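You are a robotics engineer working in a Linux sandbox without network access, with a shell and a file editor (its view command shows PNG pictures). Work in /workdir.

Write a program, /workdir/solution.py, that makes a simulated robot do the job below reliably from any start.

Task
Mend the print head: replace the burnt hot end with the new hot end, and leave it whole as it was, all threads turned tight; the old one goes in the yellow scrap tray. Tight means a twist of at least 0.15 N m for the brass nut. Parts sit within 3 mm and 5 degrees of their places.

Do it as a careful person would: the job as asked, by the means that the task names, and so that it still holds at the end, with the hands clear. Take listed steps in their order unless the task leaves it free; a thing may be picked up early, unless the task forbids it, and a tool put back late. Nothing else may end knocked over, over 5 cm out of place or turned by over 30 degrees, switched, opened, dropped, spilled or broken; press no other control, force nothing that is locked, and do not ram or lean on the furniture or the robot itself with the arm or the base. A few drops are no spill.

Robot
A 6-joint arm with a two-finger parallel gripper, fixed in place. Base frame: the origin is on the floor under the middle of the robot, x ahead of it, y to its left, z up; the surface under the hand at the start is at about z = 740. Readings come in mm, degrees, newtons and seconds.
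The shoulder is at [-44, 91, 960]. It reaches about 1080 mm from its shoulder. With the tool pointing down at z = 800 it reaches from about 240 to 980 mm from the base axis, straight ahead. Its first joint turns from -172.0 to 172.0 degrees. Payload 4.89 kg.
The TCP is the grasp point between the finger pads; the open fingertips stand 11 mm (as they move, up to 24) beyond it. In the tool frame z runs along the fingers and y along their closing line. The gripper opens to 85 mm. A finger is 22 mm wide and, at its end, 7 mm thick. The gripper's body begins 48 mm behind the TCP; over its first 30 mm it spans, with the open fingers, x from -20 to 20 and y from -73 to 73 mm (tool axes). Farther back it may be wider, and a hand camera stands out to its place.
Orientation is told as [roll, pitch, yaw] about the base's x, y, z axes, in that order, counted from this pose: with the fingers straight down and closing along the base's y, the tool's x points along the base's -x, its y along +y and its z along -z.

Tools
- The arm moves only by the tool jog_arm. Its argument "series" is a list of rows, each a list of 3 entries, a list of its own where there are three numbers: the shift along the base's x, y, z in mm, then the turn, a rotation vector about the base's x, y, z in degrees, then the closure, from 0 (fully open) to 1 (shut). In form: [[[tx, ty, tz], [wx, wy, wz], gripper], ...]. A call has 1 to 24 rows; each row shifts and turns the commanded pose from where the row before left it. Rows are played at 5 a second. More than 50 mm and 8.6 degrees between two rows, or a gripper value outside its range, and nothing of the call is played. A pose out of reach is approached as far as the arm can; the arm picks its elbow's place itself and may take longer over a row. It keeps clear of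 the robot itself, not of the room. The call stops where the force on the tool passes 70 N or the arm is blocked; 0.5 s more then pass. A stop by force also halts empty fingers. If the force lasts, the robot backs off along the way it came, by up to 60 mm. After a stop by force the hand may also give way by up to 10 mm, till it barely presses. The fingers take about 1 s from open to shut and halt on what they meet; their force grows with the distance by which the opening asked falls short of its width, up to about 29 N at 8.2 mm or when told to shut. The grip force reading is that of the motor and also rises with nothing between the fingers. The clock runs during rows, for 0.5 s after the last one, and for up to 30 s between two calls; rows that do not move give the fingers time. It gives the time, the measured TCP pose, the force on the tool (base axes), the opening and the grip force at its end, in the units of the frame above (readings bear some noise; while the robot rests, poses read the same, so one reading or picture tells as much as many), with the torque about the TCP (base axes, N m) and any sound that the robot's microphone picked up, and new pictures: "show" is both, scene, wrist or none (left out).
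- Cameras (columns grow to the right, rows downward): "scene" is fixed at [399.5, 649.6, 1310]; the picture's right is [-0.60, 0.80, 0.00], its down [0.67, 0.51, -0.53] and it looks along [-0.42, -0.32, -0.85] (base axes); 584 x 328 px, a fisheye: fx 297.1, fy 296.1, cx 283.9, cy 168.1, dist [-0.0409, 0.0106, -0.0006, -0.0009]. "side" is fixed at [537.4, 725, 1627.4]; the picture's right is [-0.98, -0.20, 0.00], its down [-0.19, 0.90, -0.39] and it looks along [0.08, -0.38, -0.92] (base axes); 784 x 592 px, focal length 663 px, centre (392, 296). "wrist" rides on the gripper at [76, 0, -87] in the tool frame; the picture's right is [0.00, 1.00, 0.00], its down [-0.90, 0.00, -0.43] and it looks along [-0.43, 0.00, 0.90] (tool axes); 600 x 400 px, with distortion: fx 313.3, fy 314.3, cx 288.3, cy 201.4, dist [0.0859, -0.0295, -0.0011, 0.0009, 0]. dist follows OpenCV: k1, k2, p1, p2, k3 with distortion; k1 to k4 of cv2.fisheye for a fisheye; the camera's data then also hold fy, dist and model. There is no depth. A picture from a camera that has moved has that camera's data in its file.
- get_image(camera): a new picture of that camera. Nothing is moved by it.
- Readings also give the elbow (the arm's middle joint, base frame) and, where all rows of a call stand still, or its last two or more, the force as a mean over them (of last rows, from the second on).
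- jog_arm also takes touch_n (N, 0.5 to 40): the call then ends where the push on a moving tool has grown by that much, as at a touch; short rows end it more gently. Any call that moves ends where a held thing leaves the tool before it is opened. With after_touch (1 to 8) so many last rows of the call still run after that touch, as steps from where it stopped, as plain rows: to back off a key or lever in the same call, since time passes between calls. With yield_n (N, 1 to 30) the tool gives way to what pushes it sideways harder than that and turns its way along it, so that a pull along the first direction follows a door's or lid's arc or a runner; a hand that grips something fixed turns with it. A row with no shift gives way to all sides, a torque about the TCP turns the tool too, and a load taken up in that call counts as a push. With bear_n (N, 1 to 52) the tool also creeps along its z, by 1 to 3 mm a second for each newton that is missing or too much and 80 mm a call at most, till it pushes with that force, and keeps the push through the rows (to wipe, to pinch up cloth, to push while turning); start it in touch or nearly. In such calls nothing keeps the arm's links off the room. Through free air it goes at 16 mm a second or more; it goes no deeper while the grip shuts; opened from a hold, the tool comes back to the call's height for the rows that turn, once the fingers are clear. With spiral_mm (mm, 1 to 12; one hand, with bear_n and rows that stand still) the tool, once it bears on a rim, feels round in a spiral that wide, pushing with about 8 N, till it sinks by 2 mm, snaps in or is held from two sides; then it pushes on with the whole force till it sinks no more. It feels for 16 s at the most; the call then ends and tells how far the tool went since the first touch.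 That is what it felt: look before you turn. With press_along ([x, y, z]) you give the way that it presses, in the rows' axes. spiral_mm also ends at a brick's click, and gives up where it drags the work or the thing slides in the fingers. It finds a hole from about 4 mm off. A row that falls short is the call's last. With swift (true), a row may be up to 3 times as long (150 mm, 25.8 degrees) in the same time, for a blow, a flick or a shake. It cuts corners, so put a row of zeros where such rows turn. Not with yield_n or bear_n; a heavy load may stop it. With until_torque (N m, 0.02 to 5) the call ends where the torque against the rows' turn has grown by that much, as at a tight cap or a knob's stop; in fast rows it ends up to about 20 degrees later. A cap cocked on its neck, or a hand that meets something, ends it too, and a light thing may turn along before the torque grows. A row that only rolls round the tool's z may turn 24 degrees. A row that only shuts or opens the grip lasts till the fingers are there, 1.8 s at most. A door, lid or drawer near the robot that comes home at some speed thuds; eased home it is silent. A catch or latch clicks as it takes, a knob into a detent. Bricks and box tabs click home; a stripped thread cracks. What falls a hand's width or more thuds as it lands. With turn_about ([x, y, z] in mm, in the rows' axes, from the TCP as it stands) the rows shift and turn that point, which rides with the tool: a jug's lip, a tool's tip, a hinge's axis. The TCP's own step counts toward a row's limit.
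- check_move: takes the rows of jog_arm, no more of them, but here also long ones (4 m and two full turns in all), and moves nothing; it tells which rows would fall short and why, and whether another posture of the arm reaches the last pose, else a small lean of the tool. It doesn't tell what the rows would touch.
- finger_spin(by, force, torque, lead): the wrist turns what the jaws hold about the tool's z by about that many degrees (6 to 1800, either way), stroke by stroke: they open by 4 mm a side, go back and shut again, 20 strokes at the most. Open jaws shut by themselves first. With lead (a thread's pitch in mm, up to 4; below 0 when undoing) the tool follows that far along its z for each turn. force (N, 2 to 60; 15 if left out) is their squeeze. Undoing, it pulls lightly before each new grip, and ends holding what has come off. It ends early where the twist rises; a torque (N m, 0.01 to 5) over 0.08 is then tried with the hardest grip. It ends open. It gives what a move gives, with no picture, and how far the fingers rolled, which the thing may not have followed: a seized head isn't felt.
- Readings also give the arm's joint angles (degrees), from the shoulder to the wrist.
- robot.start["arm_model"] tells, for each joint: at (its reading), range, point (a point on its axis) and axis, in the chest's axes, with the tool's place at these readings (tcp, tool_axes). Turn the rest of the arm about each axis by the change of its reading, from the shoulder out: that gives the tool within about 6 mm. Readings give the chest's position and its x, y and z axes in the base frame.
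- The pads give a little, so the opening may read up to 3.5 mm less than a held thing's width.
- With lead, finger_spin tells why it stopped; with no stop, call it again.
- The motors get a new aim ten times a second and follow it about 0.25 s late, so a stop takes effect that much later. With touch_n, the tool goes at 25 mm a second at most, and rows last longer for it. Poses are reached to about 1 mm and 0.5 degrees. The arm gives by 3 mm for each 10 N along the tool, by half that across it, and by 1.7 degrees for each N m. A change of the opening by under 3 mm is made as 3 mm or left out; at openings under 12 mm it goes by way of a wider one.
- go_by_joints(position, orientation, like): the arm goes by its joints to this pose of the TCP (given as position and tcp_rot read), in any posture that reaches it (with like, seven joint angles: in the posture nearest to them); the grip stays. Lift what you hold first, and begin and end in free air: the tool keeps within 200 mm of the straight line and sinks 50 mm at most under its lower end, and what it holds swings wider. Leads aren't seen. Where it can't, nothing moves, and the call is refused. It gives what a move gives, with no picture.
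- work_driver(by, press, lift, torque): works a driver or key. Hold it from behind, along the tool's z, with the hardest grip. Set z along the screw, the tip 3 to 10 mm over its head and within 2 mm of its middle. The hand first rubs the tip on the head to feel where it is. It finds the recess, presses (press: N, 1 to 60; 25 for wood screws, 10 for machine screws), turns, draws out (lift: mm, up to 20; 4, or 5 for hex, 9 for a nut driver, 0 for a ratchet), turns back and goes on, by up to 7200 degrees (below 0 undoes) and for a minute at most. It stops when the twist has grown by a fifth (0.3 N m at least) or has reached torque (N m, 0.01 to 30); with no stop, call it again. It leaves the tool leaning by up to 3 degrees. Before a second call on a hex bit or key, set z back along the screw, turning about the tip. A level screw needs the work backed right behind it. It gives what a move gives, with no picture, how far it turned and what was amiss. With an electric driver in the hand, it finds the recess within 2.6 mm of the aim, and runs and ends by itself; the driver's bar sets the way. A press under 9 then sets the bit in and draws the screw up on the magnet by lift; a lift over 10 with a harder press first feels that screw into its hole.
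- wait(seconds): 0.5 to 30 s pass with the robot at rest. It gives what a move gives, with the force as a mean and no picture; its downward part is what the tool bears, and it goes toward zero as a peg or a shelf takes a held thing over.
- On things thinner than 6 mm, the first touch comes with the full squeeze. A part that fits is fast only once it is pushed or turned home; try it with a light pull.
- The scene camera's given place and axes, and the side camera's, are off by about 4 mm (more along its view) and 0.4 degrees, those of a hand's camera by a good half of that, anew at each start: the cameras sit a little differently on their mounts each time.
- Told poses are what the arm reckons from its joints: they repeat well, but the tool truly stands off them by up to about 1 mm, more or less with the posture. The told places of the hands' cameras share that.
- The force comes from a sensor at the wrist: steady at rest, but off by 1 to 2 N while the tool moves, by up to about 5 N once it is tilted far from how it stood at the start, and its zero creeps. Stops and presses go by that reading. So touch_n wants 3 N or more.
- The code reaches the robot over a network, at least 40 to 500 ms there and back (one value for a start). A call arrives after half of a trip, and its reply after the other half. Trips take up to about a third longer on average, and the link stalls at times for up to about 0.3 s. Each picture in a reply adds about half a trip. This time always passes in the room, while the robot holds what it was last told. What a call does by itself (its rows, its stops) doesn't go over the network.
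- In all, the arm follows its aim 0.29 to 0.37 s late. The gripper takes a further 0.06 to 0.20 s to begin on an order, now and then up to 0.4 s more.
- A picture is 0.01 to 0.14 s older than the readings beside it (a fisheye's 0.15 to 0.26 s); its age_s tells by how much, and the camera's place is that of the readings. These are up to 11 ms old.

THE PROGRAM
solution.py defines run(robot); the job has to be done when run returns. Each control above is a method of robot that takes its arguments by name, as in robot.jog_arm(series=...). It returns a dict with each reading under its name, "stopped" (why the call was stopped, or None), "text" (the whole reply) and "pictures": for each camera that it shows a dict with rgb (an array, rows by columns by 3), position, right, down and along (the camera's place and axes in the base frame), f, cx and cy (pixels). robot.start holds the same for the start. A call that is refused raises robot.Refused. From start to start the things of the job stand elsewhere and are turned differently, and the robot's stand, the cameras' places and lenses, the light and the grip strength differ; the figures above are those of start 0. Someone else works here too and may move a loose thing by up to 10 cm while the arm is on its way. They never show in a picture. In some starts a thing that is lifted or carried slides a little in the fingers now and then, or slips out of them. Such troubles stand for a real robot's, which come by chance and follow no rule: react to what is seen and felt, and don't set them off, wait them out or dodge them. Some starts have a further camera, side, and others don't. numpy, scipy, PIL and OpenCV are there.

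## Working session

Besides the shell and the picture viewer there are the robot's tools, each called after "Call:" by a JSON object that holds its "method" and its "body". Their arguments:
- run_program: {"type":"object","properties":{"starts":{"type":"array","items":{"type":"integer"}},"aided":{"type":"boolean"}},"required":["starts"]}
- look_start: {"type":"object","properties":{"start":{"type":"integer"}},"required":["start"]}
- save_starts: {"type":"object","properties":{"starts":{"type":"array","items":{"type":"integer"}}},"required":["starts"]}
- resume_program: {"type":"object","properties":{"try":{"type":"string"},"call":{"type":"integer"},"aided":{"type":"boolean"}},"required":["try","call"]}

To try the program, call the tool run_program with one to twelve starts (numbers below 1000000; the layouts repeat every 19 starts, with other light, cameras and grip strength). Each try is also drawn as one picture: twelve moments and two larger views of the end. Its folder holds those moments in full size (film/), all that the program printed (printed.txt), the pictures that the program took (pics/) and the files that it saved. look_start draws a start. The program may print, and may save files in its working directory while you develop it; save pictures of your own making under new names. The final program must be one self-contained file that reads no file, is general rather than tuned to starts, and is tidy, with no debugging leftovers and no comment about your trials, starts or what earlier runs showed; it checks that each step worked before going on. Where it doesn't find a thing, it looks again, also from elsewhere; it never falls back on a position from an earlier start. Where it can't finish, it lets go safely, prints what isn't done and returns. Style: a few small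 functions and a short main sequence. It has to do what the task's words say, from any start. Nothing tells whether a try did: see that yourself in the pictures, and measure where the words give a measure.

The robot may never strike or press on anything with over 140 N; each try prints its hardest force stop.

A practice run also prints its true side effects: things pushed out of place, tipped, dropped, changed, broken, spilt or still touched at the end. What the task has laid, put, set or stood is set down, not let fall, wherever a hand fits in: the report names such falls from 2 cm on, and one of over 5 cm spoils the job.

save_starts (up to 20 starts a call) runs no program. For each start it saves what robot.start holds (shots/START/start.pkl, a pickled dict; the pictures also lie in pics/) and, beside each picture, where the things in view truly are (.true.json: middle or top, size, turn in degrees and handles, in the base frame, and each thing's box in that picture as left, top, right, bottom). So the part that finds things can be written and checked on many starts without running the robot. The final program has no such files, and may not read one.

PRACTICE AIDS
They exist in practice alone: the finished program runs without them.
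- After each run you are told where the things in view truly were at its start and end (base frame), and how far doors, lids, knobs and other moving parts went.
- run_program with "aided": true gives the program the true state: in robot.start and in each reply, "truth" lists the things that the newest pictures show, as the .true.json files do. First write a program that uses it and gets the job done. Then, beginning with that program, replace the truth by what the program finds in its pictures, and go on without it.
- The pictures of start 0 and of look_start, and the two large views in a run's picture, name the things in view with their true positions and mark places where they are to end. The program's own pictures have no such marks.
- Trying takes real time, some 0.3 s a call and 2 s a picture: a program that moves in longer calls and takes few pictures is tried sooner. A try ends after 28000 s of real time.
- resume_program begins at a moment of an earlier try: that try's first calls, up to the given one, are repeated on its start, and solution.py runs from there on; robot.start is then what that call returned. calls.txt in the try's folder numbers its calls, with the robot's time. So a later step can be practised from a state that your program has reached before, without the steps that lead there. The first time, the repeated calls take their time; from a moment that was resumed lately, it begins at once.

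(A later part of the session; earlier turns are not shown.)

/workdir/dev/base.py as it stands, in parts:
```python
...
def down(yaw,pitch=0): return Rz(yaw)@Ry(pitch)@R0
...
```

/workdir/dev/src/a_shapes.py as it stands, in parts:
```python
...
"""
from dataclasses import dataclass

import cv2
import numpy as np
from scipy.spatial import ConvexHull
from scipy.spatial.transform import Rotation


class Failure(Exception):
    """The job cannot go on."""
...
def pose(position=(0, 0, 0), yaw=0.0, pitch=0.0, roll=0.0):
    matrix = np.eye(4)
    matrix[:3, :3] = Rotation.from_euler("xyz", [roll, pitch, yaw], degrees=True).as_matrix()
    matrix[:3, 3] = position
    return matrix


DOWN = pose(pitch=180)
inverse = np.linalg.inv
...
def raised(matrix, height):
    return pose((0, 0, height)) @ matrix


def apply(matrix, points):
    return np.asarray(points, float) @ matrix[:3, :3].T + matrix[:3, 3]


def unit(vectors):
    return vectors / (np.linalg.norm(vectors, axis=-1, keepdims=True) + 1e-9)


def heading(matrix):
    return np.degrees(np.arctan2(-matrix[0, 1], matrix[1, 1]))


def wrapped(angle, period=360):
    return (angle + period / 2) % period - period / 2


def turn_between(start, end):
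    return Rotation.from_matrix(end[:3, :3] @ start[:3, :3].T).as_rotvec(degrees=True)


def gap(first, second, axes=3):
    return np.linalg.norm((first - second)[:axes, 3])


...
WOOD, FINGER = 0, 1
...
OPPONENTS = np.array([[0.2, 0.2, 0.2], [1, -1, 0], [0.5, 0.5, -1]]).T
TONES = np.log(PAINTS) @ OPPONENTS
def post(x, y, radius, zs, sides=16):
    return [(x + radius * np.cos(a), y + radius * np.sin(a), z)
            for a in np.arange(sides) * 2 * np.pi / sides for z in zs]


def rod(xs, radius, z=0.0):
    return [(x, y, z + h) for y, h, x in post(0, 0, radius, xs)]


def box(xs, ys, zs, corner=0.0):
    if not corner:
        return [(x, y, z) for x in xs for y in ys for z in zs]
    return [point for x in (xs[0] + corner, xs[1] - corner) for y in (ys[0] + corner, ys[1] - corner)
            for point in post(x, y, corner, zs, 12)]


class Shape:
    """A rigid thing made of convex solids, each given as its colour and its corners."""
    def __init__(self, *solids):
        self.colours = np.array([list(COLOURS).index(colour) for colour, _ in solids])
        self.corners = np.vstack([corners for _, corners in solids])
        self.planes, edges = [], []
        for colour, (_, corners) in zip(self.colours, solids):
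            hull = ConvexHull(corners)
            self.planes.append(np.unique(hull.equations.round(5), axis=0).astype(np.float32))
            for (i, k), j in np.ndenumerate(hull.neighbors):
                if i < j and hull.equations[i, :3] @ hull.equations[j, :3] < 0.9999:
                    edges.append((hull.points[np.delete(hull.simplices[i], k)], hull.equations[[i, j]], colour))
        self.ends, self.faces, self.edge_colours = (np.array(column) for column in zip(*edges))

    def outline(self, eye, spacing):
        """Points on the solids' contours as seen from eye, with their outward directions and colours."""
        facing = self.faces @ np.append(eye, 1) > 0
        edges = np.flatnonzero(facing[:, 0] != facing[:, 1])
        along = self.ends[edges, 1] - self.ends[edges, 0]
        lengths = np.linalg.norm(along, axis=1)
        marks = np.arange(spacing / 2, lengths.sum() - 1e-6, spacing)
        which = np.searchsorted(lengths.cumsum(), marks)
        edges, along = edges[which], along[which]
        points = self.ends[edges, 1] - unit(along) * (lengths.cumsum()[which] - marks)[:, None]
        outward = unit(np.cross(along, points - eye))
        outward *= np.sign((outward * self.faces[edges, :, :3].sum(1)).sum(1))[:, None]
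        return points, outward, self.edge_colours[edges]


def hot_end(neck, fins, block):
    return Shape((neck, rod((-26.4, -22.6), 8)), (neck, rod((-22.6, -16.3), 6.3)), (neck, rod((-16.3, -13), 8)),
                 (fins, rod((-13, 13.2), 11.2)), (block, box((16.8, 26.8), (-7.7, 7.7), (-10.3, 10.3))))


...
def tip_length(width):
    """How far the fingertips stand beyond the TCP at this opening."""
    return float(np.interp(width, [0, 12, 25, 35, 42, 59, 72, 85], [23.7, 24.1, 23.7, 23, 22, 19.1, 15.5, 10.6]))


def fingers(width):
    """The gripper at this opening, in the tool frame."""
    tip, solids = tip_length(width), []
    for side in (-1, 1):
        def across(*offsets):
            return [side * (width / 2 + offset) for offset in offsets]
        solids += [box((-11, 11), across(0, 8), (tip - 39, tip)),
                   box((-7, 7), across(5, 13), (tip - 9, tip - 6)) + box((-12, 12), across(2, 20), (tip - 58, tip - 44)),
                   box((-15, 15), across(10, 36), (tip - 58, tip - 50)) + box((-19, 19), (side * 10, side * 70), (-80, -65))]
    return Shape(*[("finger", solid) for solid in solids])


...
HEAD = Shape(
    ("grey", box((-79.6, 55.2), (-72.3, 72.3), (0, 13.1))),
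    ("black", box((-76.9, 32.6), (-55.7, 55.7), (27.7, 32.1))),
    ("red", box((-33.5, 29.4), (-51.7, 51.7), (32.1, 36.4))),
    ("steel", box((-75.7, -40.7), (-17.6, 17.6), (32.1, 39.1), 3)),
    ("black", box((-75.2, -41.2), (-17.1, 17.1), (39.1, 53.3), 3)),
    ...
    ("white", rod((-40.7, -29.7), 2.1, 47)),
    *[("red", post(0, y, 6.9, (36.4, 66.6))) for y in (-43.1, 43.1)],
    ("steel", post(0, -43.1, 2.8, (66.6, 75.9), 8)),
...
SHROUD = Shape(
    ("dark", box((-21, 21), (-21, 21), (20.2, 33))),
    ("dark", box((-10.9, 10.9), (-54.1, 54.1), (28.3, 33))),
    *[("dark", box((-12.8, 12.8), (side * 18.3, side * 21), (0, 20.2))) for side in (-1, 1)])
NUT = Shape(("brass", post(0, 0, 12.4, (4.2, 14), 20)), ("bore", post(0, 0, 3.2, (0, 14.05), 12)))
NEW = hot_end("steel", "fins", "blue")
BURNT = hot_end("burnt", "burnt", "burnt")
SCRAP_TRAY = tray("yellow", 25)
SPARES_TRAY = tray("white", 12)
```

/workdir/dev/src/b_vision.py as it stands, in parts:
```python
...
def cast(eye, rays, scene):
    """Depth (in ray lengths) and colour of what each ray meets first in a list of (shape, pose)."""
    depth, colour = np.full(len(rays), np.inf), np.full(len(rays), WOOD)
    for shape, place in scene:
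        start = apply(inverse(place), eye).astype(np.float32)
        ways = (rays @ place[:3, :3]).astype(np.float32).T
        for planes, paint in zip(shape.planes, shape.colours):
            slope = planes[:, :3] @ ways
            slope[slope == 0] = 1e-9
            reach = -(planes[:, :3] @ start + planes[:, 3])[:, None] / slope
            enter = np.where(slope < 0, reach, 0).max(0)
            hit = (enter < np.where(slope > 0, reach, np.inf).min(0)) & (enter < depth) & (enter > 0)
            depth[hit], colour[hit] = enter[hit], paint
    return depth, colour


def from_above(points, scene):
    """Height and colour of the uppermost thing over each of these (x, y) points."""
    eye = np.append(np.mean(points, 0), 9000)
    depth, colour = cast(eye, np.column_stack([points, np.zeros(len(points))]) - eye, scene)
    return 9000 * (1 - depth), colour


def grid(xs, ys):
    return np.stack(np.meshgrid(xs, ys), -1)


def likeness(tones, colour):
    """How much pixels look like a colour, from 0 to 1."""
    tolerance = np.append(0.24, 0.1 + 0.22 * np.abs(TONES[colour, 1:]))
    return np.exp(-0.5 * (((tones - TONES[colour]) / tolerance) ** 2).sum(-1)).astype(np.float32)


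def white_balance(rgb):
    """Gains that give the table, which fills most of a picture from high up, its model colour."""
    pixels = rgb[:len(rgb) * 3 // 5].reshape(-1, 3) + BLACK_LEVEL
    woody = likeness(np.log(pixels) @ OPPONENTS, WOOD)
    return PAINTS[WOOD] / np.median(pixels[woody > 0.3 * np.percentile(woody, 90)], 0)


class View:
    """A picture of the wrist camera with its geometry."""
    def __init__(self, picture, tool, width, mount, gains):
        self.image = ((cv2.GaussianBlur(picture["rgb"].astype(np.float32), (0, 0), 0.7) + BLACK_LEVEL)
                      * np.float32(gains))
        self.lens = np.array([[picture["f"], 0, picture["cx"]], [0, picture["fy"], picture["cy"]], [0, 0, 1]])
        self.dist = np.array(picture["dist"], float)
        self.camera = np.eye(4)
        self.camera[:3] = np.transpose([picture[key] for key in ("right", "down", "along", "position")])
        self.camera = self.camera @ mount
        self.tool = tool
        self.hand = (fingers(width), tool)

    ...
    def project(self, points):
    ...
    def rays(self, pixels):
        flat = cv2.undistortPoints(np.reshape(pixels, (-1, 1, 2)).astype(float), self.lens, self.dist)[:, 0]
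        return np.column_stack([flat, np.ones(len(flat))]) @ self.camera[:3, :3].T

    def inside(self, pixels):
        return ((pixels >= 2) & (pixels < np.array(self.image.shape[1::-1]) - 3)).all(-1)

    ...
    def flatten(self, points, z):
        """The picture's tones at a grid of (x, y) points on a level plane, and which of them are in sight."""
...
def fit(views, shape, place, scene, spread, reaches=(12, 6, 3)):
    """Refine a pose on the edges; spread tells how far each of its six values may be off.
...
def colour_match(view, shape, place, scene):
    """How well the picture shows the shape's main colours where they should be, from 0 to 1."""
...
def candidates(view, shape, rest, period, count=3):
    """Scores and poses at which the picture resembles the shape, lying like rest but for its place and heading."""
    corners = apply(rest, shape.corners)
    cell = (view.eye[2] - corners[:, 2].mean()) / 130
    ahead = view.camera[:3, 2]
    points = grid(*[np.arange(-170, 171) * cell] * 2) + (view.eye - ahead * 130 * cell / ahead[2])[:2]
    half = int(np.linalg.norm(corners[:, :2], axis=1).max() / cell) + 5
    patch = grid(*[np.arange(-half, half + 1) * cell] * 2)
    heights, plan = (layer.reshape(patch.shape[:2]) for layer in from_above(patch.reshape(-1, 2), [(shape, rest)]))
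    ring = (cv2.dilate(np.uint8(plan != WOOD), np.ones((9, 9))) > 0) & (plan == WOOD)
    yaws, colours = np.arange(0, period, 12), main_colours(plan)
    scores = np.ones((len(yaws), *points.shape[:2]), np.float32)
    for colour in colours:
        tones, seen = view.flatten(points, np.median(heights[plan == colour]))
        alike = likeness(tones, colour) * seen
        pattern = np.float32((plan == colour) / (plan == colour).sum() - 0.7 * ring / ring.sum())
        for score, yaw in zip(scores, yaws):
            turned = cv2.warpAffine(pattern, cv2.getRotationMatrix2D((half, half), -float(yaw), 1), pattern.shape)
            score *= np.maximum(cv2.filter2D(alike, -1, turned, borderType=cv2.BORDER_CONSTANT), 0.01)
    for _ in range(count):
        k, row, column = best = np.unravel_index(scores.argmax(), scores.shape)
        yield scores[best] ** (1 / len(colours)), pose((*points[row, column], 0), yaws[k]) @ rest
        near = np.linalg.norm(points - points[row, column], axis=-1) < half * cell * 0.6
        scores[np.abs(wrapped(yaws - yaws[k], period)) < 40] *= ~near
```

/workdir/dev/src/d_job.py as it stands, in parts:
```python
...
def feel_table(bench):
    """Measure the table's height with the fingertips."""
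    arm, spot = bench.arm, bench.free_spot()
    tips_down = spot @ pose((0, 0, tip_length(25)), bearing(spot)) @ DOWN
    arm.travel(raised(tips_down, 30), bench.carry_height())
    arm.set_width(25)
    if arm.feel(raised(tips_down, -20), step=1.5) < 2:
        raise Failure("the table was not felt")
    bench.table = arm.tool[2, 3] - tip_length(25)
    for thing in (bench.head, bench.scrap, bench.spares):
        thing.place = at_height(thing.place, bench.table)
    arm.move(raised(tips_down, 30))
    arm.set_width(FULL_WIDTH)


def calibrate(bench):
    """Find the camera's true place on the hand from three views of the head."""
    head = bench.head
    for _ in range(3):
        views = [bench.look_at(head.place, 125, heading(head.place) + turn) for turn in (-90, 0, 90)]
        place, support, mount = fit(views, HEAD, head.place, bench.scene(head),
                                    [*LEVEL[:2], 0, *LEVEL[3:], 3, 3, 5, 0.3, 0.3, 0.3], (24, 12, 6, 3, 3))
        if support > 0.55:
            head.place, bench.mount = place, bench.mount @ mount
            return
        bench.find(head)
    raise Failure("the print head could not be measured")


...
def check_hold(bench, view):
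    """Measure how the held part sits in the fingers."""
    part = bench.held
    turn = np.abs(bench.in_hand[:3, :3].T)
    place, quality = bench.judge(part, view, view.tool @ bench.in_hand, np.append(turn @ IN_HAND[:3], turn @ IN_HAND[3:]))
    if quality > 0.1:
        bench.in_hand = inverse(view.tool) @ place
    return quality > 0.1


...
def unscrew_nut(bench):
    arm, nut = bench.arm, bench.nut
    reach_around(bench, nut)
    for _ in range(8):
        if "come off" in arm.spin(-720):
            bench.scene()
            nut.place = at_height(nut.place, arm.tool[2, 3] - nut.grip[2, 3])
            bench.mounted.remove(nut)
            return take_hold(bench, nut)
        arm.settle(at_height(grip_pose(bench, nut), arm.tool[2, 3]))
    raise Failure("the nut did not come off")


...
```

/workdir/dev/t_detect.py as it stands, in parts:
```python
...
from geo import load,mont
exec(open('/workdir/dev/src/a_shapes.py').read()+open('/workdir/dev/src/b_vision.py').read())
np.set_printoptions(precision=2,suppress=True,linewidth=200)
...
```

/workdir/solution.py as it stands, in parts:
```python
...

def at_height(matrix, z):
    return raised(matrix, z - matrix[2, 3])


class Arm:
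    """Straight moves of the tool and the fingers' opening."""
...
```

Call:
{"method": "resume_program", "body": {"try": "009_start8", "call": 44}}

```text
start 8: the program ran to its end; ended at 367 s after 41 calls; force stops 0; side effects: none; picture: runs/015_start8/film.png
truly, at the start (base frame, mm): spare print head middle [630.0, 387.0, 780.0], turned 172.0 degrees; new hot end middle [825.0, 308.0, 755.0], turned 157.0 degrees; fan shroud middle [631.0, 399.0, 795.0], turned 172.0 degrees; brass nut middle [589.0, 405.0, 819.0], turned 172.0 degrees; burnt hot end middle [632.0, 403.0, 787.0], turned 172.0 degrees; yellow scrap tray top [534.0, 560.0, 744.0], turned 124.0 degrees; leaflet middle [478.0, 237.0, 873.0], turned 135.0 degrees; yellow scrap tray middle [534.0, 560.0, 752.0], turned 124.0 degrees
truly, at the end (base frame, mm): spare print head middle [637.0, 394.0, 780.0], turned 170.0 degrees; new hot end middle [825.0, 308.0, 755.0], turned 157.0 degrees; fan shroud middle [639.0, 406.0, 795.0], turned 169.0 degrees; brass nut middle [643.0, 558.0, 752.0], turned -92.0 degrees; burnt hot end middle [640.0, 409.0, 787.0], turned 169.0 degrees; yellow scrap tray top [534.0, 560.0, 744.0], turned 124.0 degrees; spares tray middle [828.0, 315.0, 746.0], turned 157.0 degrees; yellow scrap tray middle [534.0, 560.0, 752.0], turned 124.0 degrees; leaflet middle [478.0, 237.0, 873.0], turned 135.0 degrees
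57 z 91.4 tips 22.1 [0.5, 0.0, 0.0] [-0.06, 0.01, 0.01] 1174.0 [37.7, 59.7, 0.0, 76.2, 179.2, 132.1, -144.1]
62 z 101.8 tips 20.8 [0.6, -0.2, -0.6] [-0.06, -0.07, 0.01] 1175.0 [38.1, 59.6, 0.0, 76.5, 182.1, 132.9, -145.0]
67 z 116.6 tips 19.4 [0.9, -0.4, -0.2] [-0.03, 0.01, 0.03] 1173.2 [38.7, 59.9, 0.0, 76.5, 186.2, 135.1, -147.5]
74 z 127.7 tips 17.1 [0.8, -0.1, -0.2] [-0.07, -0.01, -0.01] 1170.0 [39.6, 60.3, 0.0, 76.7, 190.6, 137.4, -149.6]
-30 z 25.8 tips 26.0 [0.4, 0.0, 0.6] [-0.02, 0.06, 0.01] 1187.1 [32.7, 57.7, 0.0, 71.6, 150.2, 111.7, 43.6]
-38 z 25.0 tips 25.4 [0.3, 0.5, 0.8] [-0.06, 0.07, -0.04] 1176.9 [34.4, 59.3, 0.0, 73.8, 159.9, 118.0, 42.6]
-46 z 41.2 tips 24.4 [0.7, -0.1, 0.1] [-0.03, 0.06, -0.01] 1171.9 [35.6, 60.0, 0.0, 76.0, 170.5, 123.8, 40.3]
-54 z 73.8 tips 22.8 [0.8, 0.1, -0.1] [-0.06, 0.03, -0.05] 1172.8 [37.1, 59.9, 0.0, 76.8, 177.9, 129.6, 37.0]
```

```bash
cd /workdir/dev; cp -r src src_v1; python3 - <<'E'
s=open('src/a_shapes.py').read()
s=s.replace('''import numpy as np
from scipy.spatial import ConvexHull
''','''import numpy as np
from scipy.ndimage import gaussian_filter
from scipy.optimize import least_squares
from scipy.spatial import ConvexHull, cKDTree
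''')
s=s.replace('''def apply(matrix, points):''','''def at_height(matrix, z):
    return raised(matrix, z - matrix[2, 3])


def apply(matrix, points):''')
s=s.replace('''def gap(first, second, axes=3):
    return np.linalg.norm((first - second)[:axes, 3])
''','''def angle_between(start, end):
    return np.linalg.norm(turn_between(start, end))


def gap(first, second, axes=3):
    return np.linalg.norm((first - second)[:axes, 3])


def slant(direction, upright=(0, 0, 1)):
    return np.degrees(np.arccos(np.clip(direction @ np.transpose(upright), -1, 1)))


def grid(*ranges):
    return np.stack(np.meshgrid(*ranges), -1)
''')
s=s.replace('''        self.planes, edges = [], []
''','''        self.centre = (self.corners.min(0) + self.corners.max(0)) / 2
        self.radius = np.linalg.norm(self.corners - self.centre, axis=1).max()
        self.planes, self.triangles, edges = [], [], []
''')
s=s.replace('''            for (i, k), j in np.ndenumerate''','''            self.triangles.extend(hull.points[hull.simplices])
            for (i, k), j in np.ndenumerate''')
s=s.replace('''    def outline(self, eye, spacing):''','''    def skin(self, spacing):
        """Points spread over the solids' faces."""
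        shares = np.random.default_rng(0).dirichlet([0.6] * 3, 200)
        points = np.vstack([self.corners, *(shares @ np.array(self.triangles))])
        return points[np.unique((points / spacing).round() @ [1, 1e3, 1e6], return_index=True)[1]]

    def contains(self, points, depth=0.0):
        """Which points lie at least so deep inside."""
        return np.any([(points @ planes[:, :3].T + planes[:, 3]).max(-1) < -depth for planes in self.planes], axis=0)

    def outline(self, eye, spacing):''')
s=s.replace('''(block, box((16.8, 26.8), (-7.7, 7.7), (-10.3, 10.3))))''','''(block, box((16.8, 26.8), (-7.7, 7.7), (-10.3, 10.3))),
                 (nozzle, rod([28], 3.4) + rod([33.6], 0.7)))''').replace("def hot_end(neck, fins, block):","def hot_end(neck, fins, block, nozzle):")
s=s.replace('hot_end("steel", "fins", "blue")','hot_end("steel", "fins", "blue", "brass")').replace('hot_end("burnt", "burnt", "burnt")','hot_end("burnt", "burnt", "burnt", "burnt")')
s=s.replace('''    *[("red", post(0, y, 6.9''','''    *[("red", box(xs, (side * inner, side * 14.7), (36.4, top)))
      for side in (-1, 1) for xs, inner, top in (((-12, 12), 11.5, 45.3), ((-22, -17), 6.5, 50))],
    *[("red", post(0, y, 6.9''')
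s=s.replace('''NUT = Shape(("brass", post(0, 0, 12.4, (4.2, 14), 20)), ("bore", post(0, 0, 3.2, (0, 14.05), 12)))''','''NUT = Shape(("brass", post(0, 0, 12.4, (4.2, 14), 20)), ("brass", post(0, 0, 7, (0, 4.2))),
            ("bore", post(0, 0, 3.2, (-0.05, 14.05), 12)))''')
s+='''# What stands behind the fingers, in the tool frame: the palm, the camera, a box opposite it and the wrist.
HAND = Shape(("finger", box((-20, 20), (-38, 38), (-78, -48))), ("finger", box((52, 100), (-25, 25), (-125, -72))),
             ("finger", box((-64, 0), (-25, 25), (-135, -85))), ("finger", post(0, 0, 42, (-200, -82)))).skin(8)
'''
s=s.replace("def fingers(width):","@lru_cache\ndef fingers(width):").replace("from dataclasses import dataclass\n","from dataclasses import dataclass\nfrom functools import lru_cache\nfrom itertools import product\n")
open('src/a_shapes.py','w').write(s)

s=open('src/b_vision.py').read()
s=s.replace('''        ways = (rays @ place[:3, :3]).astype(np.float32).T
        for planes, paint in zip(shape.planes, shape.colours):''','''        ways = (rays @ place[:3, :3]).astype(np.float32)
        near = np.flatnonzero(np.linalg.norm(np.cross(unit(ways), shape.centre - start), axis=1) < shape.radius)
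        ways = ways[near].T
        for planes, paint in zip(shape.planes, shape.colours) if len(near) else ():''')
s=s.replace('''            hit = (enter < np.where(slope > 0, reach, np.inf).min(0)) & (enter < depth) & (enter > 0)
            depth[hit], colour[hit] = enter[hit], paint''','''            hit = (enter < np.where(slope > 0, reach, np.inf).min(0)) & (enter < depth[near]) & (enter > 0)
            depth[near[hit]], colour[near[hit]] = enter[hit], paint''')
s=s.replace('''    """Height and colour of the uppermost thing over each of these (x, y) points."""
    eye = np.append(np.mean(points, 0), 9000)
    depth, colour = cast(eye, np.column_stack([points, np.zeros(len(points))]) - eye, scene)
    return 9000 * (1 - depth), colour


def grid(xs, ys):
    return np.stack(np.meshgrid(xs, ys), -1)
''','''    """Height and colour of the uppermost thing over each point of an (x, y) grid."""
    flat = points.reshape(-1, 2)
    eye = np.append(flat.mean(0), 9000)
    depth, colour = cast(eye, np.column_stack([flat, np.zeros(len(flat))]) - eye, scene)
    return 9000 * (1 - depth.reshape(points.shape[:2])), colour.reshape(points.shape[:2])


def widened(image, reach):
    return cv2.dilate(np.float32(image), cv2.getStructuringElement(cv2.MORPH_ELLIPSE, (2 * int(reach) + 1,) * 2))
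''')
s=s.replace('''    heights, plan = (layer.reshape(patch.shape[:2]) for layer in from_above(patch.reshape(-1, 2), [(shape, rest)]))''','''    heights, plan = from_above(patch, [(shape, rest)])''')
s=s.replace("self.hand = (fingers(width), tool)","self.hand = (fingers(round(width)), tool)")
s+='''

class Evidence:
    """Where a picture shows a shape's colours (up to 1) rather than those of the known scene (down to -1)."""

    def __init__(self, view, shape, scene):
        self.view, size = view, view.image.shape[1::-1]
        pixels = grid(*[np.arange(0.5, length, 2) for length in size])
        depth, expected = (cv2.resize(np.float32(layer).reshape(pixels.shape[:2]), size, interpolation=cv2.INTER_NEAREST)
                           for layer in cast(view.eye, view.rays(pixels), [view.hand] + scene))
        tones = np.log(view.image) @ OPPONENTS
        pro = np.max([likeness(tones, colour) for colour in set(shape.colours)], axis=0)
        con = np.max([likeness(tones, int(colour)) * widened(expected == colour, 3) for colour in np.unique(expected)], axis=0)
        self.image = (pro - con) / (pro + con + 0.04) * (1 - widened(expected == FINGER, 8))
        self.depth = widened(np.minimum(depth, 1e4), 1)

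    def at(self, points):
        """The evidence that the shape fills these points; none where they are out of sight."""
        pixels = self.view.project(points)
        column, row = np.moveaxis(np.clip(pixels.round(), 0, np.array(self.image.shape[::-1]) - 1).astype(int), -1, 0)
        in_front = (points - self.view.eye) @ self.view.camera[:3, 2] < self.depth[row, column]
        return self.image[row, column] * in_front * self.view.inside(pixels)


def climb(volume, corner, voxel, shape, count=400):
    """Poses, best first, at which a shape covers the most evidence in a volume."""
    chance, points = np.random.default_rng(0), shape.skin(shape.radius / 9) - shape.centre

    def score(field, turns, centres):
        index = (points @ turns.inv().as_matrix() + centres[:, None] - corner) / voxel
        return field[tuple(np.clip(index.round().astype(int), 0, np.array(field.shape) - 1).T)].mean(0)

    odds = np.maximum(gaussian_filter(volume, 3).ravel(), 1e-3) ** 4
    centres = corner + voxel * np.transpose(np.unravel_index(chance.choice(odds.size, count, p=odds / odds.sum()), volume.shape))
    turns = Rotation.from_quat(chance.normal(size=(count, 4)))
    for size in (1.0, 0.5, 0.25, 0.1):
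        field = gaussian_filter(volume, 2.5 * size)
        scores = score(field, turns, centres)
        for _ in range(40):
            new_turns = Rotation.from_rotvec(chance.normal(0, 0.35 * size, (count, 3))) * turns
            new_centres = centres + chance.normal(0, 2.5 * voxel * size, (count, 3))
            new_scores = score(field, new_turns, new_centres)
            better = new_scores > scores
            turns = Rotation.from_quat(np.where(better[:, None], new_turns.as_quat(), turns.as_quat()))
            centres[better], scores[better] = new_centres[better], new_scores[better]
    return [pose(centres[i], *turns[i].as_euler("ZYX", degrees=True)) @ pose(-shape.centre) for i in np.argsort(-scores)]


def unlike(poses, shape, count):
    """The first few poses at which the shape fills clearly different places."""
    surface, probes, kept = cKDTree(shape.skin(1.5)), shape.skin(6), []
    for place in poses:
        if len(kept) < count and all(surface.query(apply(inverse(other) @ place, probes))[0].max() > 2 + shape.radius / 12
                                     for other in kept):
            kept.append(place)
    return kept


def search(views, shape, spot, scene, table):
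    """Poses near a spot at which a shape, lying in any way, agrees with several pictures, with their qualities."""
    voxel = 1 + shape.radius / 50
    corner = np.append(spot[:2, 3] - shape.radius - 25, table - 2 * voxel)
    far = 2 * spot[:3, 3] - corner
    far[2] = spot[2, 3] + 2 * shape.radius + 10
    points = grid(*[np.arange(low, high, voxel) for low, high in zip(corner, far)]).swapaxes(0, 1)
    clues = [Evidence(view, shape, scene) for view in views]
    volume = np.mean([clue.at(points) for clue in clues], axis=0)
    volume[points[..., 2] < table - 1] = -1
    for other, place in scene:
        near = np.linalg.norm(points - apply(place, other.centre), axis=-1) < other.radius
        volume[near] = np.where(other.contains(apply(inverse(place), points[near]), 1.0), -1, volume[near])
    for guess in unlike(climb(volume, corner, voxel, shape), shape, 10):
        place, support, _ = fit(views, shape, guess, scene, [3, 3, 3, 6, 6, 6], (6, 4, 3))
        yield place, support * np.mean([colour_match(view, shape, place, scene) for view in views])
'''
open('src/b_vision.py','w').write(s)
E
cat > src/c_arm.py <<'E'


# ---------------------------------------------------------------- moving

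FULL_WIDTH = 85.0
WAIST = np.array([60.0, 0.0])   # the first joint's axis
LINK_RING = 55 * unit(np.array([(0, 0, -1)] + post(0, 0, 1, (-1, 0), 8)))   # the lower half of a link's girth
STILL = [(np.zeros(3), np.zeros(3))] * 2


def bearing(matrix):
    x, y = matrix[:2, 3] - WAIST
    return np.degrees(np.arctan2(y, x))


def within_reach(matrix):
    """An upright pose of the tool, drawn towards the robot if the arm would have to stretch for it."""
    matrix, out = matrix.copy(), matrix[:2, 3] - WAIST
    reach = np.hypot(100 + np.sqrt(760 ** 2 - (matrix[2, 3] - 718) ** 2), 130)
    matrix[:2, 3] = WAIST + unit(out) * min(np.linalg.norm(out), reach)
    return matrix


class Arm:
    """Straight moves of the tool, the fingers' opening and the arm's geometry."""

    def __init__(self, robot):
        self.robot, self.reading = robot, robot.start
        model = robot.start["arm_model"]
        self.real = np.ptp(model["range"], axis=1) > 0
        self.limits, self.axes = np.array(model["range"])[self.real], np.array(model["axis"])[self.real]
        self.pivots = np.array(model["point"])[self.real] + robot.start["chest position"]
        self.first_joints, self.first_tool = self.joints, self.tool
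        self.opening = self.width

    @property
    def tool(self):
        roll, pitch, yaw = self.reading["tcp_rot"]
        return pose(self.reading["position"], yaw, pitch, roll) @ DOWN

    @property
    def joints(self):
        return np.array(self.reading["joint angles"])[self.real]

    @property
    def width(self):
        return self.reading["width"]

    def chain(self, joints):
        """The joints' places and the tool's pose at these joint angles."""
        turns = Rotation.from_rotvec(self.axes * (joints - self.first_joints)[:, None], degrees=True).as_matrix()
        moved, places = np.eye(4), []
        for pivot, turn in zip(self.pivots, turns):
            places.append(apply(moved, pivot))
            moved = moved @ np.vstack([np.column_stack([turn, pivot - turn @ pivot]), [0, 0, 0, 1]])
        return np.array(places), moved @ self.first_tool

    def posture(self, target):
        """The joint angles that come nearest to a pose of the tool."""
        swing, guess = bearing(target) - bearing(self.first_tool), self.first_joints.copy()
        guess[[0, -1]] += swing, swing - heading(target) + heading(self.first_tool)
        joints = least_squares(lambda angles: ((self.chain(angles)[1] - target)[:3] * [200, 200, 200, 1]).ravel(),
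                               guess, method="lm", max_nfev=150).x
        return np.append(joints[:-1], wrapped(joints[-1]))

    def underside(self, target):
        """Points on the underside of the arm's links at a pose of the tool; None if the arm cannot take it."""
        joints = self.posture(target)
        places, tool = self.chain(joints)
        if gap(tool, target) > 1 or np.any(np.abs(joints - self.limits.mean(1)) > np.ptp(self.limits, axis=1) / 2 - 6):
            return None
        spine = np.vstack([np.linspace(start, end, 12) for start, end in zip(places[1:], places[2:])])[8:-4]
        return (spine[:, None] + LINK_RING).reshape(-1, 3)

    def way(self, target, step):
        """Poses from here to the target, turning the way that keeps the last joint in its range."""
        start, change = self.tool, self.posture(target) - self.joints
        yaw = change[0] - change[-1]
        yaw += wrapped(heading(target) - heading(start) - yaw)
        first, last = (turn_between(pose(yaw=heading(end)) @ DOWN, end) for end in (start, target))
        poses = []
        for share in np.linspace(0, 1, int(max(gap(start, target) / step, (abs(yaw) + np.linalg.norm(last - first)) / 8)) + 2):
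            lean = Rotation.from_rotvec(first + share * (last - first), degrees=True).as_euler("ZYX", degrees=True)
            poses.append(pose((start + share * (target - start))[:3, 3], *lean) @ pose(yaw=heading(start) + share * yaw) @ DOWN)
        return poses

    def jog(self, steps, **options):
        """Play (shift, turn) steps; tells whether all of them ran."""
        closure = float(np.clip(1 - self.opening / FULL_WIDTH, 0, 1))
        for first in range(0, len(steps), 24):
            rows = [[list(map(float, shift)), list(map(float, turn)), closure] for shift, turn in steps[first:first + 24]]
            self.reading = self.robot.jog_arm(series=rows, **options)
            if self.reading["stopped"]:
                return False
        return True

    def follow(self, poses, step, **options):
        steps = []
        for start, end in zip([self.tool] + poses, poses):
            count = int(gap(start, end) / step) + 1
            steps += [((end - start)[:3, 3] / count, turn_between(start, end) / count)] * count
        return self.jog(steps, **options)

    def move(self, target, step=25.0, **options):
        return self.follow(self.way(target, step)[1:], step, **options)

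    def settle(self, target):
        """Move to a pose nearby and take out what is left of the error; tells whether the tool is there."""
        for _ in range(3):
            if gap(self.tool, target) < 0.7 and angle_between(self.tool, target) < 0.7:
                break
            if not self.move(target, step=15):
                return False
        return gap(self.tool, target) < 2

    def feel(self, target, step=3.0):
        """Move gently towards the target; tells how far above it the move ended."""
        self.move(target, step, touch_n=4)
        return self.tool[2, 3] - target[2, 3]

    def set_width(self, width):
        self.opening = width
        self.jog(STILL)

    def spin(self, by, **options):
        """Turn the nut between the fingers; tells why that stopped, if it did."""
        self.reading = self.robot.finger_spin(by=by, force=20, lead=float(np.sign(by)), **options)
        self.opening = self.width
        return self.reading["stopped"] or ""
E
cat > src/d_bench.py <<'E'


# ---------------------------------------------------------------- the things on the table

TABLE_GUESS = 740.0
CELL = 2.0
PLAN = grid(np.arange(-200, 1100, CELL), np.arange(-600, 1100, CELL))   # the cells of the height maps
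TALLEST = 275.0    # the height taken for what is neither bare table nor a known thing
MARGIN = 10.0      # the room kept round hand and part on their way
SURVEY_BEARINGS = (35, 60, 10, -15, 85, -40)
SURVEY_RADIUS, SURVEY_HEIGHT = 640.0, 410.0
LEVEL = np.array([15, 15, 0, 0, 0, 10])   # how far a thing that lies flat may be off where it is expected
X, Y, Z = np.eye(3)
SPOKES = [np.array(spoke) for spoke in post(0, 0, 1, [0], 24)]


@dataclass(eq=False)
class Thing:
    name: str
    shape: Shape
    period: int                  # the turn about its own z after which it looks the same
    place: np.ndarray = None     # where it was last seen
    lost: bool = False           # whether it may have left that place

    def facing(self, place, yaw):
        """Of the poses in which the thing looks as at place, the one whose heading is nearest to yaw."""
        if self.period == 360 and place[2, 2] < 0:
            place = place @ pose(roll=180)
        return place @ pose(yaw=self.period * round(wrapped(yaw - heading(place)) / self.period))


@dataclass(eq=False)
class Part(Thing):
    seat: np.ndarray = None      # its pose in the head's frame when it is fitted
    grip: np.ndarray = None      # the tool's pose in its frame for fitting it
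    width: float = 0.0           # its width in that grip
    holds: list = None           # all the ways to pinch it: point, closing line and width
    upright: list = None         # its directions that point up when it is ready for that grip
    halfway: list = None         # and those that point up when it is a quarter turn from that
    on_head: np.ndarray = None   # its pose in the head's frame while it is there


def parts():
    nut = Part("brass nut", NUT, 6, seat=pose((0, 43.1, 72)), grip=pose((0, 0, 27), 90) @ DOWN, width=25,
               holds=[((0, 0, 7.5), spoke, 25) for spoke in SPOKES[:12]] + [((0, 0, 7), Z, 14)], upright=[Z], halfway=SPOKES)
    shroud = Part("fan shroud", SHROUD, 180, seat=pose((0, 0, 39)), grip=pose((0, 0, 45), 90) @ DOWN, width=42,
                  holds=[((0, 0, 26), X, 42), ((0, 0, 10), Y, 42), ((15, 0, 26), Y, 42), ((-15, 0, 26), Y, 42),
                         ((0, 36, 30), X, 22), ((0, -36, 30), X, 22)], upright=[Z], halfway=[X, -X])
    holds = [((0, 0, 0), np.roll(spoke, 1), 22) for spoke in SPOKES[:12]] + [((22, 0, 0), Y, 16), ((22, 0, 0), Z, 22)]
    old = Part("burnt hot end", BURNT, 360, seat=pose((0, 0, 47)), grip=pose((26.5, 0, 16.5)) @ DOWN, width=16,
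               holds=holds, upright=[Z, -Z, Y, -Y], halfway=[])
    new = Part("new hot end", NEW, 360, seat=pose((0, 0, 47)), grip=pose((0, 0, 19.7)) @ DOWN, width=22,
               holds=holds + [((3.6, 0, 0), X, 60)], upright=[Z, -Z], halfway=[Y, -Y])
    for part in (nut, shroud, old):
        part.on_head = part.seat
    return nut, shroud, old, new


def cells(points):
    """Rows and columns of the height maps under these points."""
    index = np.clip(((points[..., :2] - PLAN[0, 0]) / CELL).round(), 0, np.array(PLAN.shape[1::-1]) - 1).astype(int)
    return index[..., 1], index[..., 0]


def window(centre, reach):
    return tuple(slice(*ends) for ends in cells(centre[:2] + np.array([[-reach], [reach]])))


def headroom(relief, points):
    return (points[:, 2] - relief[cells(points)]).min()


@lru_cache
def hand_points(width):
    return np.vstack([fingers(width).skin(4), HAND])


class Bench:
    """What is known about the things on the table, and the ways to look for them and to get past them."""

    def __init__(self, robot):
        self.arm = Arm(robot)
        self.table, self.mount, self.gains = TABLE_GUESS, np.eye(4), None
        self.bare = np.zeros(PLAN.shape[:2], bool)
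        self.bases = self.head, self.scrap, self.spares = (
            Thing("print head", HEAD, 360), Thing("scrap tray", SCRAP_TRAY, 180), Thing("spares tray", SPARES_TRAY, 180))
        self.parts = self.nut, self.shroud, self.old, self.new = parts()
        self.held, self.in_hand, self.held_width = None, None, 0.0

    def scene(self, without=None):
        """Shapes and poses of the things whose places are known."""
        for part in self.parts:
            if part is self.held:
                part.place = self.arm.tool @ self.in_hand
            elif part.on_head is not None and self.head.place is not None:
                part.place = self.head.place @ part.on_head
        return [(thing.shape, thing.place) for thing in self.bases + self.parts
                if thing.place is not None and not thing.lost and thing is not without]

    def tops(self, without):
        """A height map of the table and the known things."""
        heights = np.full(self.bare.shape, self.table, np.float32)
        for shape, place in self.scene(without):
            area = window(apply(place, shape.centre), shape.radius + CELL)
            heights[area] = np.maximum(heights[area], from_above(PLAN[area], [(shape, place)])[0])
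        return heights

    def explored(self, tops):
        """The cells that hold bare table, a known thing or something small."""
        return cv2.morphologyEx(np.uint8(self.bare | (tops > self.table + 1)), cv2.MORPH_CLOSE, np.ones((33, 33))) > 0

    def relief(self, without=None, margin=0.0):
        """A height map of all that may be in the way; the rest rises steeply from the edge of what is explored."""
        tops = self.tops(without)
        beyond = CELL * cv2.distanceTransform(np.uint8(~self.explored(tops)), cv2.DIST_L2, 5)
        return widened(np.maximum(tops, self.table + np.minimum(2.8 * beyond, TALLEST)), margin / CELL)

    def free_spot(self):
        """A bare, roomy spot on the table near the head."""
        free = (self.relief(self.held) < self.table + 1) & (np.linalg.norm(PLAN - WAIST, axis=-1) < 900)
        room = CELL * cv2.distanceTransform(np.uint8(free), cv2.DIST_L2, 5)
        merit = np.minimum(room, 100) - 0.2 * np.linalg.norm(PLAN - self.head.place[:2, 3], axis=-1) - 1e3 * (room < 60)
        best = np.unravel_index(merit.argmax(), room.shape)
        if room[best] < 60:
            raise Failure("there is no free spot on the table")
        return pose((*PLAN[best], self.table))

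    def clear(self, tool, width, relief, least=0.0):
        """Whether the arm can take a pose with the hand that far over the relief and its links above it."""
        if headroom(relief, apply(tool, hand_points(round(width)))) < least:
            return False
        links = self.arm.underside(tool)
        return links is not None and headroom(relief, links) > 0

    def travel(self, target):
        """Go to a pose, or as low over it as keeps hand and part clear of everything."""
        relief = np.maximum(self.relief(self.held, MARGIN), self.table + 25) + MARGIN
        body = hand_points(round(self.arm.width))
        if self.held:
            body = np.vstack([body, apply(self.in_hand, self.held.shape.skin(4))])
        way = self.arm.way(target, 15)
        lowest = np.array([tool[2, 3] + max(0, -headroom(relief, apply(tool, body))) for tool in way])
        order = np.arange(len(way))
        heights = (lowest - 15 * np.abs(order - order[:, None])).max(1)
        return self.arm.follow([at_height(tool, z) for tool, z in zip(way, heights)] + [at_height(target, lowest[-1])], 22)

    def look(self):
        picture = self.arm.robot.get_image(camera="wrist")["pictures"]["wrist"]
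        if self.gains is None:
            self.gains = white_balance(picture["rgb"])
        return View(picture, self.arm.tool, self.arm.width, self.mount, self.gains)

    def look_from(self, target):
        """A picture from a pose, or from over it if that is too tight; it adds to what is known to be bare table."""
        relief = self.relief(self.held, MARGIN)
        for lift in range(0, 240, 30):
            station = within_reach(raised(target, lift))
            if self.clear(station, self.arm.width, relief, MARGIN) or station[2, 3] > self.table + TALLEST + 50:
                break
        if station[2, 3] > self.arm.tool[2, 3] + 5:
            self.arm.move(within_reach(at_height(self.arm.tool, station[2, 3])))
        self.travel(station)
        view = self.look()
        area = window(view.eye, 1.3 * (view.eye[2] - self.table))
        tones, seen = view.flatten(PLAN[area], self.table)
        woody = seen & (np.abs(tones - TONES[WOOD] + (0.1, 0, 0)) < (0.5, 0.09, 0.16)).all(-1)
        self.bare[area] |= cv2.morphologyEx(np.uint8(woody), cv2.MORPH_OPEN, np.ones((7, 7))) > 0
        return view

    def look_at(self, place, height, yaw, back=0.0):
        """A picture of a place with the tool at this height over the table and this far short of it."""
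        return self.look_from(pose((*place[:2, 3], self.table + height), yaw) @ pose((-back, 0, 0)) @ DOWN)

    def overviews(self, place=None):
        """Pictures from high up: of a place from three sides, then of the whole table."""
        for turn in (0, 120, -120) if place is not None else ():
            yield self.look_at(place, 260, bearing(place) + turn, 40)
        for angle in SURVEY_BEARINGS:
            yield self.look_from(pose(yaw=angle) @ pose((SURVEY_RADIUS, 0, self.table + SURVEY_HEIGHT)) @ DOWN)

    def judge(self, thing, view, guess, spread=LEVEL):
        """The thing's pose near the guess, and how well the picture bears it out."""
        scene = self.scene(thing)
        place, support, _ = fit([view], thing.shape, guess, scene, spread)
        return place, support * colour_match(view, thing.shape, place, scene)

    def detect(self, thing, view):
        """Search a whole picture for the head or a tray; tells whether it is there."""
        place, quality = max((self.judge(thing, view, guess) for score, guess in
                              candidates(view, thing.shape, pose((0, 0, self.table)), thing.period) if score > 0.25),
                             key=lambda found: found[1], default=(None, 0))
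        if quality > 0.2:
            thing.place = place
        return quality > 0.2

    def track(self, thing, view, spread=LEVEL):
        """Refresh the pose of a thing that should be where it was; tells whether it is."""
        self.scene()
        place, quality = self.judge(thing, view, thing.place, spread)
        there = gap(place, thing.place) < np.interp(quality, [0.08, 0.1, 0.25, 0.4], [0, 2.5, 3, 8])
        if there:
            thing.place = place
        return there

    def find(self, *wanted):
        """Look for the head or the trays, first where they were last seen."""
        for view in self.overviews(wanted[0].place):
            wanted = [thing for thing in wanted if not self.detect(thing, view)]
            if not wanted:
                return
        raise Failure(f"the {wanted[0].name} was not found")

    def hints(self, part, view):
        """Spots at which a picture shows something of the part's colours that the known things do not explain."""
        tops, area = self.tops(part), window(view.eye, 1.3 * (view.eye[2] - self.table))
        points = np.dstack([PLAN[area], tops[area] + 8])
        clues = np.maximum(Evidence(view, part.shape, self.scene(part)).at(points), 0) * self.explored(tops)[area]
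        clues = gaussian_filter(clues, (5 + part.shape.radius / 5) / CELL)
        for _ in range(2):
            best = np.unravel_index(clues.argmax(), clues.shape)
            if clues[best] > 0.15:
                near = np.linalg.norm(PLAN[area] - PLAN[area][best], axis=-1) < part.shape.radius + 20
                clues[near] = 0
                yield pose((*PLAN[area][best], tops[area][near].max()))

    def locate(self, part):
        """Find a part in whatever way it lies."""
        self.scene()
        part.lost, part.on_head = True, None
        self.arm.move(raised(self.arm.tool, 40))
        self.arm.set_width(FULL_WIDTH)
        for overview in self.overviews(part.place):
            for base in self.bases:
                self.track(base, overview) or self.detect(base, overview)
            for spot in self.hints(part, overview):
                height = spot[2, 3] - self.table + part.shape.radius + 45
                views = [self.look_at(spot, height, bearing(spot) + turn, 25) for turn in (135, 45, -45, -135)]
                for base, view in product(self.bases, views):
                    self.track(base, view)
                place, quality = max(search(views, part.shape, spot, self.scene(part), self.table), key=lambda found: found[1])
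                if quality > 0.15:
                    part.place, part.lost = place, False
                    return self.note_if_fitted(part)
        raise Failure(f"the {part.name} was not found")

    def note_if_fitted(self, part):
        """Count a part to the head if it sits in its place; the nut may stand higher on its stud."""
        place = inverse(self.head.place) @ part.facing(part.place, heading(self.head.place))
        seat = raised(part.seat, np.clip(place[2, 3] - part.seat[2, 3], 0, 9) if part is self.nut else 0)
        if gap(place, seat) < 2.5 and angle_between(place, seat) < (12 if part.period != 180 else 4):
            part.on_head = seat
E
cat > src/e_job.py <<'E'


# ---------------------------------------------------------------- gripping and setting down

TRIES = 8
GAP = 14.0          # how much wider than a part the fingers open
HOVER = 40.0
PICK_TILT, LAY_TILT = 36.0, 58.0
IN_HAND = np.array([3, 0.5, 3, 1, 5, 1])   # how far a held part may be off, in the tool's axes


def best_side(part, grasp, width, now_up):
    """The cost and the direction of the best side to have up when a part in this grasp is set down."""
    ups = np.array(part.upright + part.halfway + [now_up])
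    rank = np.repeat([0, 1, 2], [len(part.upright), len(part.halfway), 1])
    tilt, lean = slant(-grasp[:3, 2], ups), np.abs(90 - slant(grasp[:3, 1], ups))
    hand = np.vstack([fingers(width + GAP).corners, HAND[::4]])
    drop = (part.shape.corners @ ups.T).min(0) - (apply(grasp, hand) @ ups.T).min(0)
    cost = 200 * rank + 0.5 * tilt + lean + 5 * np.maximum(drop, 0) + 1e3 * ((tilt > LAY_TILT) | (lean > 20) | (drop > 6))
    return cost.min(), ups[cost.argmin()]


def choose_grasp(bench, part):
    """A tool pose in the part's frame, and a width, for a part that lies awkwardly."""
    up, options = part.place[2, :3], []
    for (point, line, width), side, angle in product(part.holds, (1, -1), range(0, 360, 10)):
        frame = pose(point, *Rotation.align_vectors([side * line], [Y])[0].as_euler("ZYX", degrees=True)) @ pose(pitch=angle)
        tilt, lean = slant(-frame[:3, 2], up), abs(90 - slant(line, up))
        for depth, shift in product((10, 6, 3), (0, 7, -7)) if tilt < PICK_TILT and lean < 25 else ():
            grasp = frame @ pose((shift, 0, depth - tip_length(width)))
            cost = best_side(part, grasp, width, up)[0] + 0.5 * tilt + lean - 4 * depth + abs(shift)
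            options.append((cost + np.random.uniform(0, 10), grasp, width))
    around, whole = bench.relief(part, CELL), bench.relief()
    for _, grasp, width in sorted(options, key=lambda option: option[0]):
        tool = part.place @ grasp
        if (headroom(whole, apply(tool, hand_points(width + GAP))) > 0
                and headroom(around, apply(tool, hand_points(width))) > 1
                and not part.shape.contains(apply(grasp, hand_points(width + 3))).any()
                and bench.clear(tool, width + GAP, around, 1)):
            return grasp, width
    raise Failure(f"the {part.name} lies where the fingers cannot get at it")


def ready(bench, part):
    """Whether the part lies so that the fingers can take it in its grip for fitting."""
    if part.on_head is not None:
        return True
    place = part.facing(part.place, bearing(part.place) - heading(part.grip))
    level = pose(apply(place, part.shape.centre), heading(place)) @ pose(-part.shape.centre)
    if angle_between(place, level) > 8 or not bench.clear(level @ part.grip, part.width + GAP, bench.relief(part, CELL), 0.5):
        return False
    part.place = level
    return True


def reach_around(bench, part):
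    """Bring the open fingers round a part that lies ready; tells whether it is still there."""
    arm, watched = bench.arm, part if part.on_head is None else bench.head

    def seen_at():
        if bench.track(watched, bench.look()):
            bench.scene()
            return part.place @ part.grip

    bench.scene()
    bench.travel(raised(part.place @ part.grip, HOVER))
    arm.set_width(part.width + GAP)
    target = seen_at()
    if target is None or not arm.settle(raised(target, HOVER)) or arm.feel(target) > 1.5:
        return False
    closer = seen_at()
    return closer is not None and gap(closer, target) < 2.5 and arm.settle(closer)


def holding(bench):
    """Whether the part is still between the fingers; if it is not, it counts as lost."""
    if bench.held and abs(bench.arm.width - bench.held_width) > 3.5:
        let_go(bench).lost = True
    return bench.held is not None


def take_hold(bench, part, width):
    """Close the fingers on a part and lift it a little; tells whether it came along."""
    arm = bench.arm
    arm.set_width(0)
    bench.held, bench.in_hand, bench.held_width, part.on_head = part, inverse(arm.tool) @ part.place, width, None
    if holding(bench):
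        arm.move(raised(arm.tool, 15), step=4)
    return holding(bench)


def let_go(bench):
    """Open the fingers and draw them back; returns the part."""
    arm, part = bench.arm, bench.held
    bench.scene()
    arm.set_width(bench.held_width + GAP)
    bench.held = None
    arm.move(arm.tool @ pose((0, 0, -30)), step=10)
    return part


def grab(bench, part):
    """Pick a part up, by its grip for fitting if it lies ready for that; tells whether it is in the hand."""
    arm = bench.arm
    if part.lost:
        bench.locate(part)
    if ready(bench, part):
        if reach_around(bench, part):
            if part is bench.nut and part.on_head is not None:
                unscrew(bench)
            return take_hold(bench, part, part.width)
    else:
        grasp, width = choose_grasp(bench, part)
        arm.set_width(width + GAP)
        bench.travel(raised(part.place @ grasp, 20))
        if arm.settle(raised(part.place @ grasp, 20)) and arm.feel(part.place @ grasp) < 2:
            return take_hold(bench, part, width)
    part.lost = True
    return False


def gripped_for_fitting(bench):
    off = bench.in_hand @ bench.held.grip
    return np.linalg.norm(off[:3, 3]) < 5 and angle_between(off, np.eye(4)) < 10


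def set_down(bench, spot):
    """Lower the held part onto a spot, the best way up that its grasp allows; tells whether that worked."""
    arm, part = bench.arm, bench.held
    usual, grasp = gripped_for_fitting(bench), inverse(bench.in_hand)
    up = best_side(part, grasp, bench.held_width, (arm.tool @ bench.in_hand)[2, :3])[1]
    rest = pose((0, 0, 0), *Rotation.align_vectors([Z], [up])[0].as_euler("ZYX", degrees=True)) @ pose(-part.shape.centre)
    rest = raised(rest, -apply(rest, part.shape.corners)[:, 2].min())
    relief = bench.relief(part, MARGIN)
    for turn in sorted(range(-165, 181, 15), key=abs):
        goal = spot @ pose(yaw=bearing(spot) - heading(rest @ grasp) + turn) @ rest
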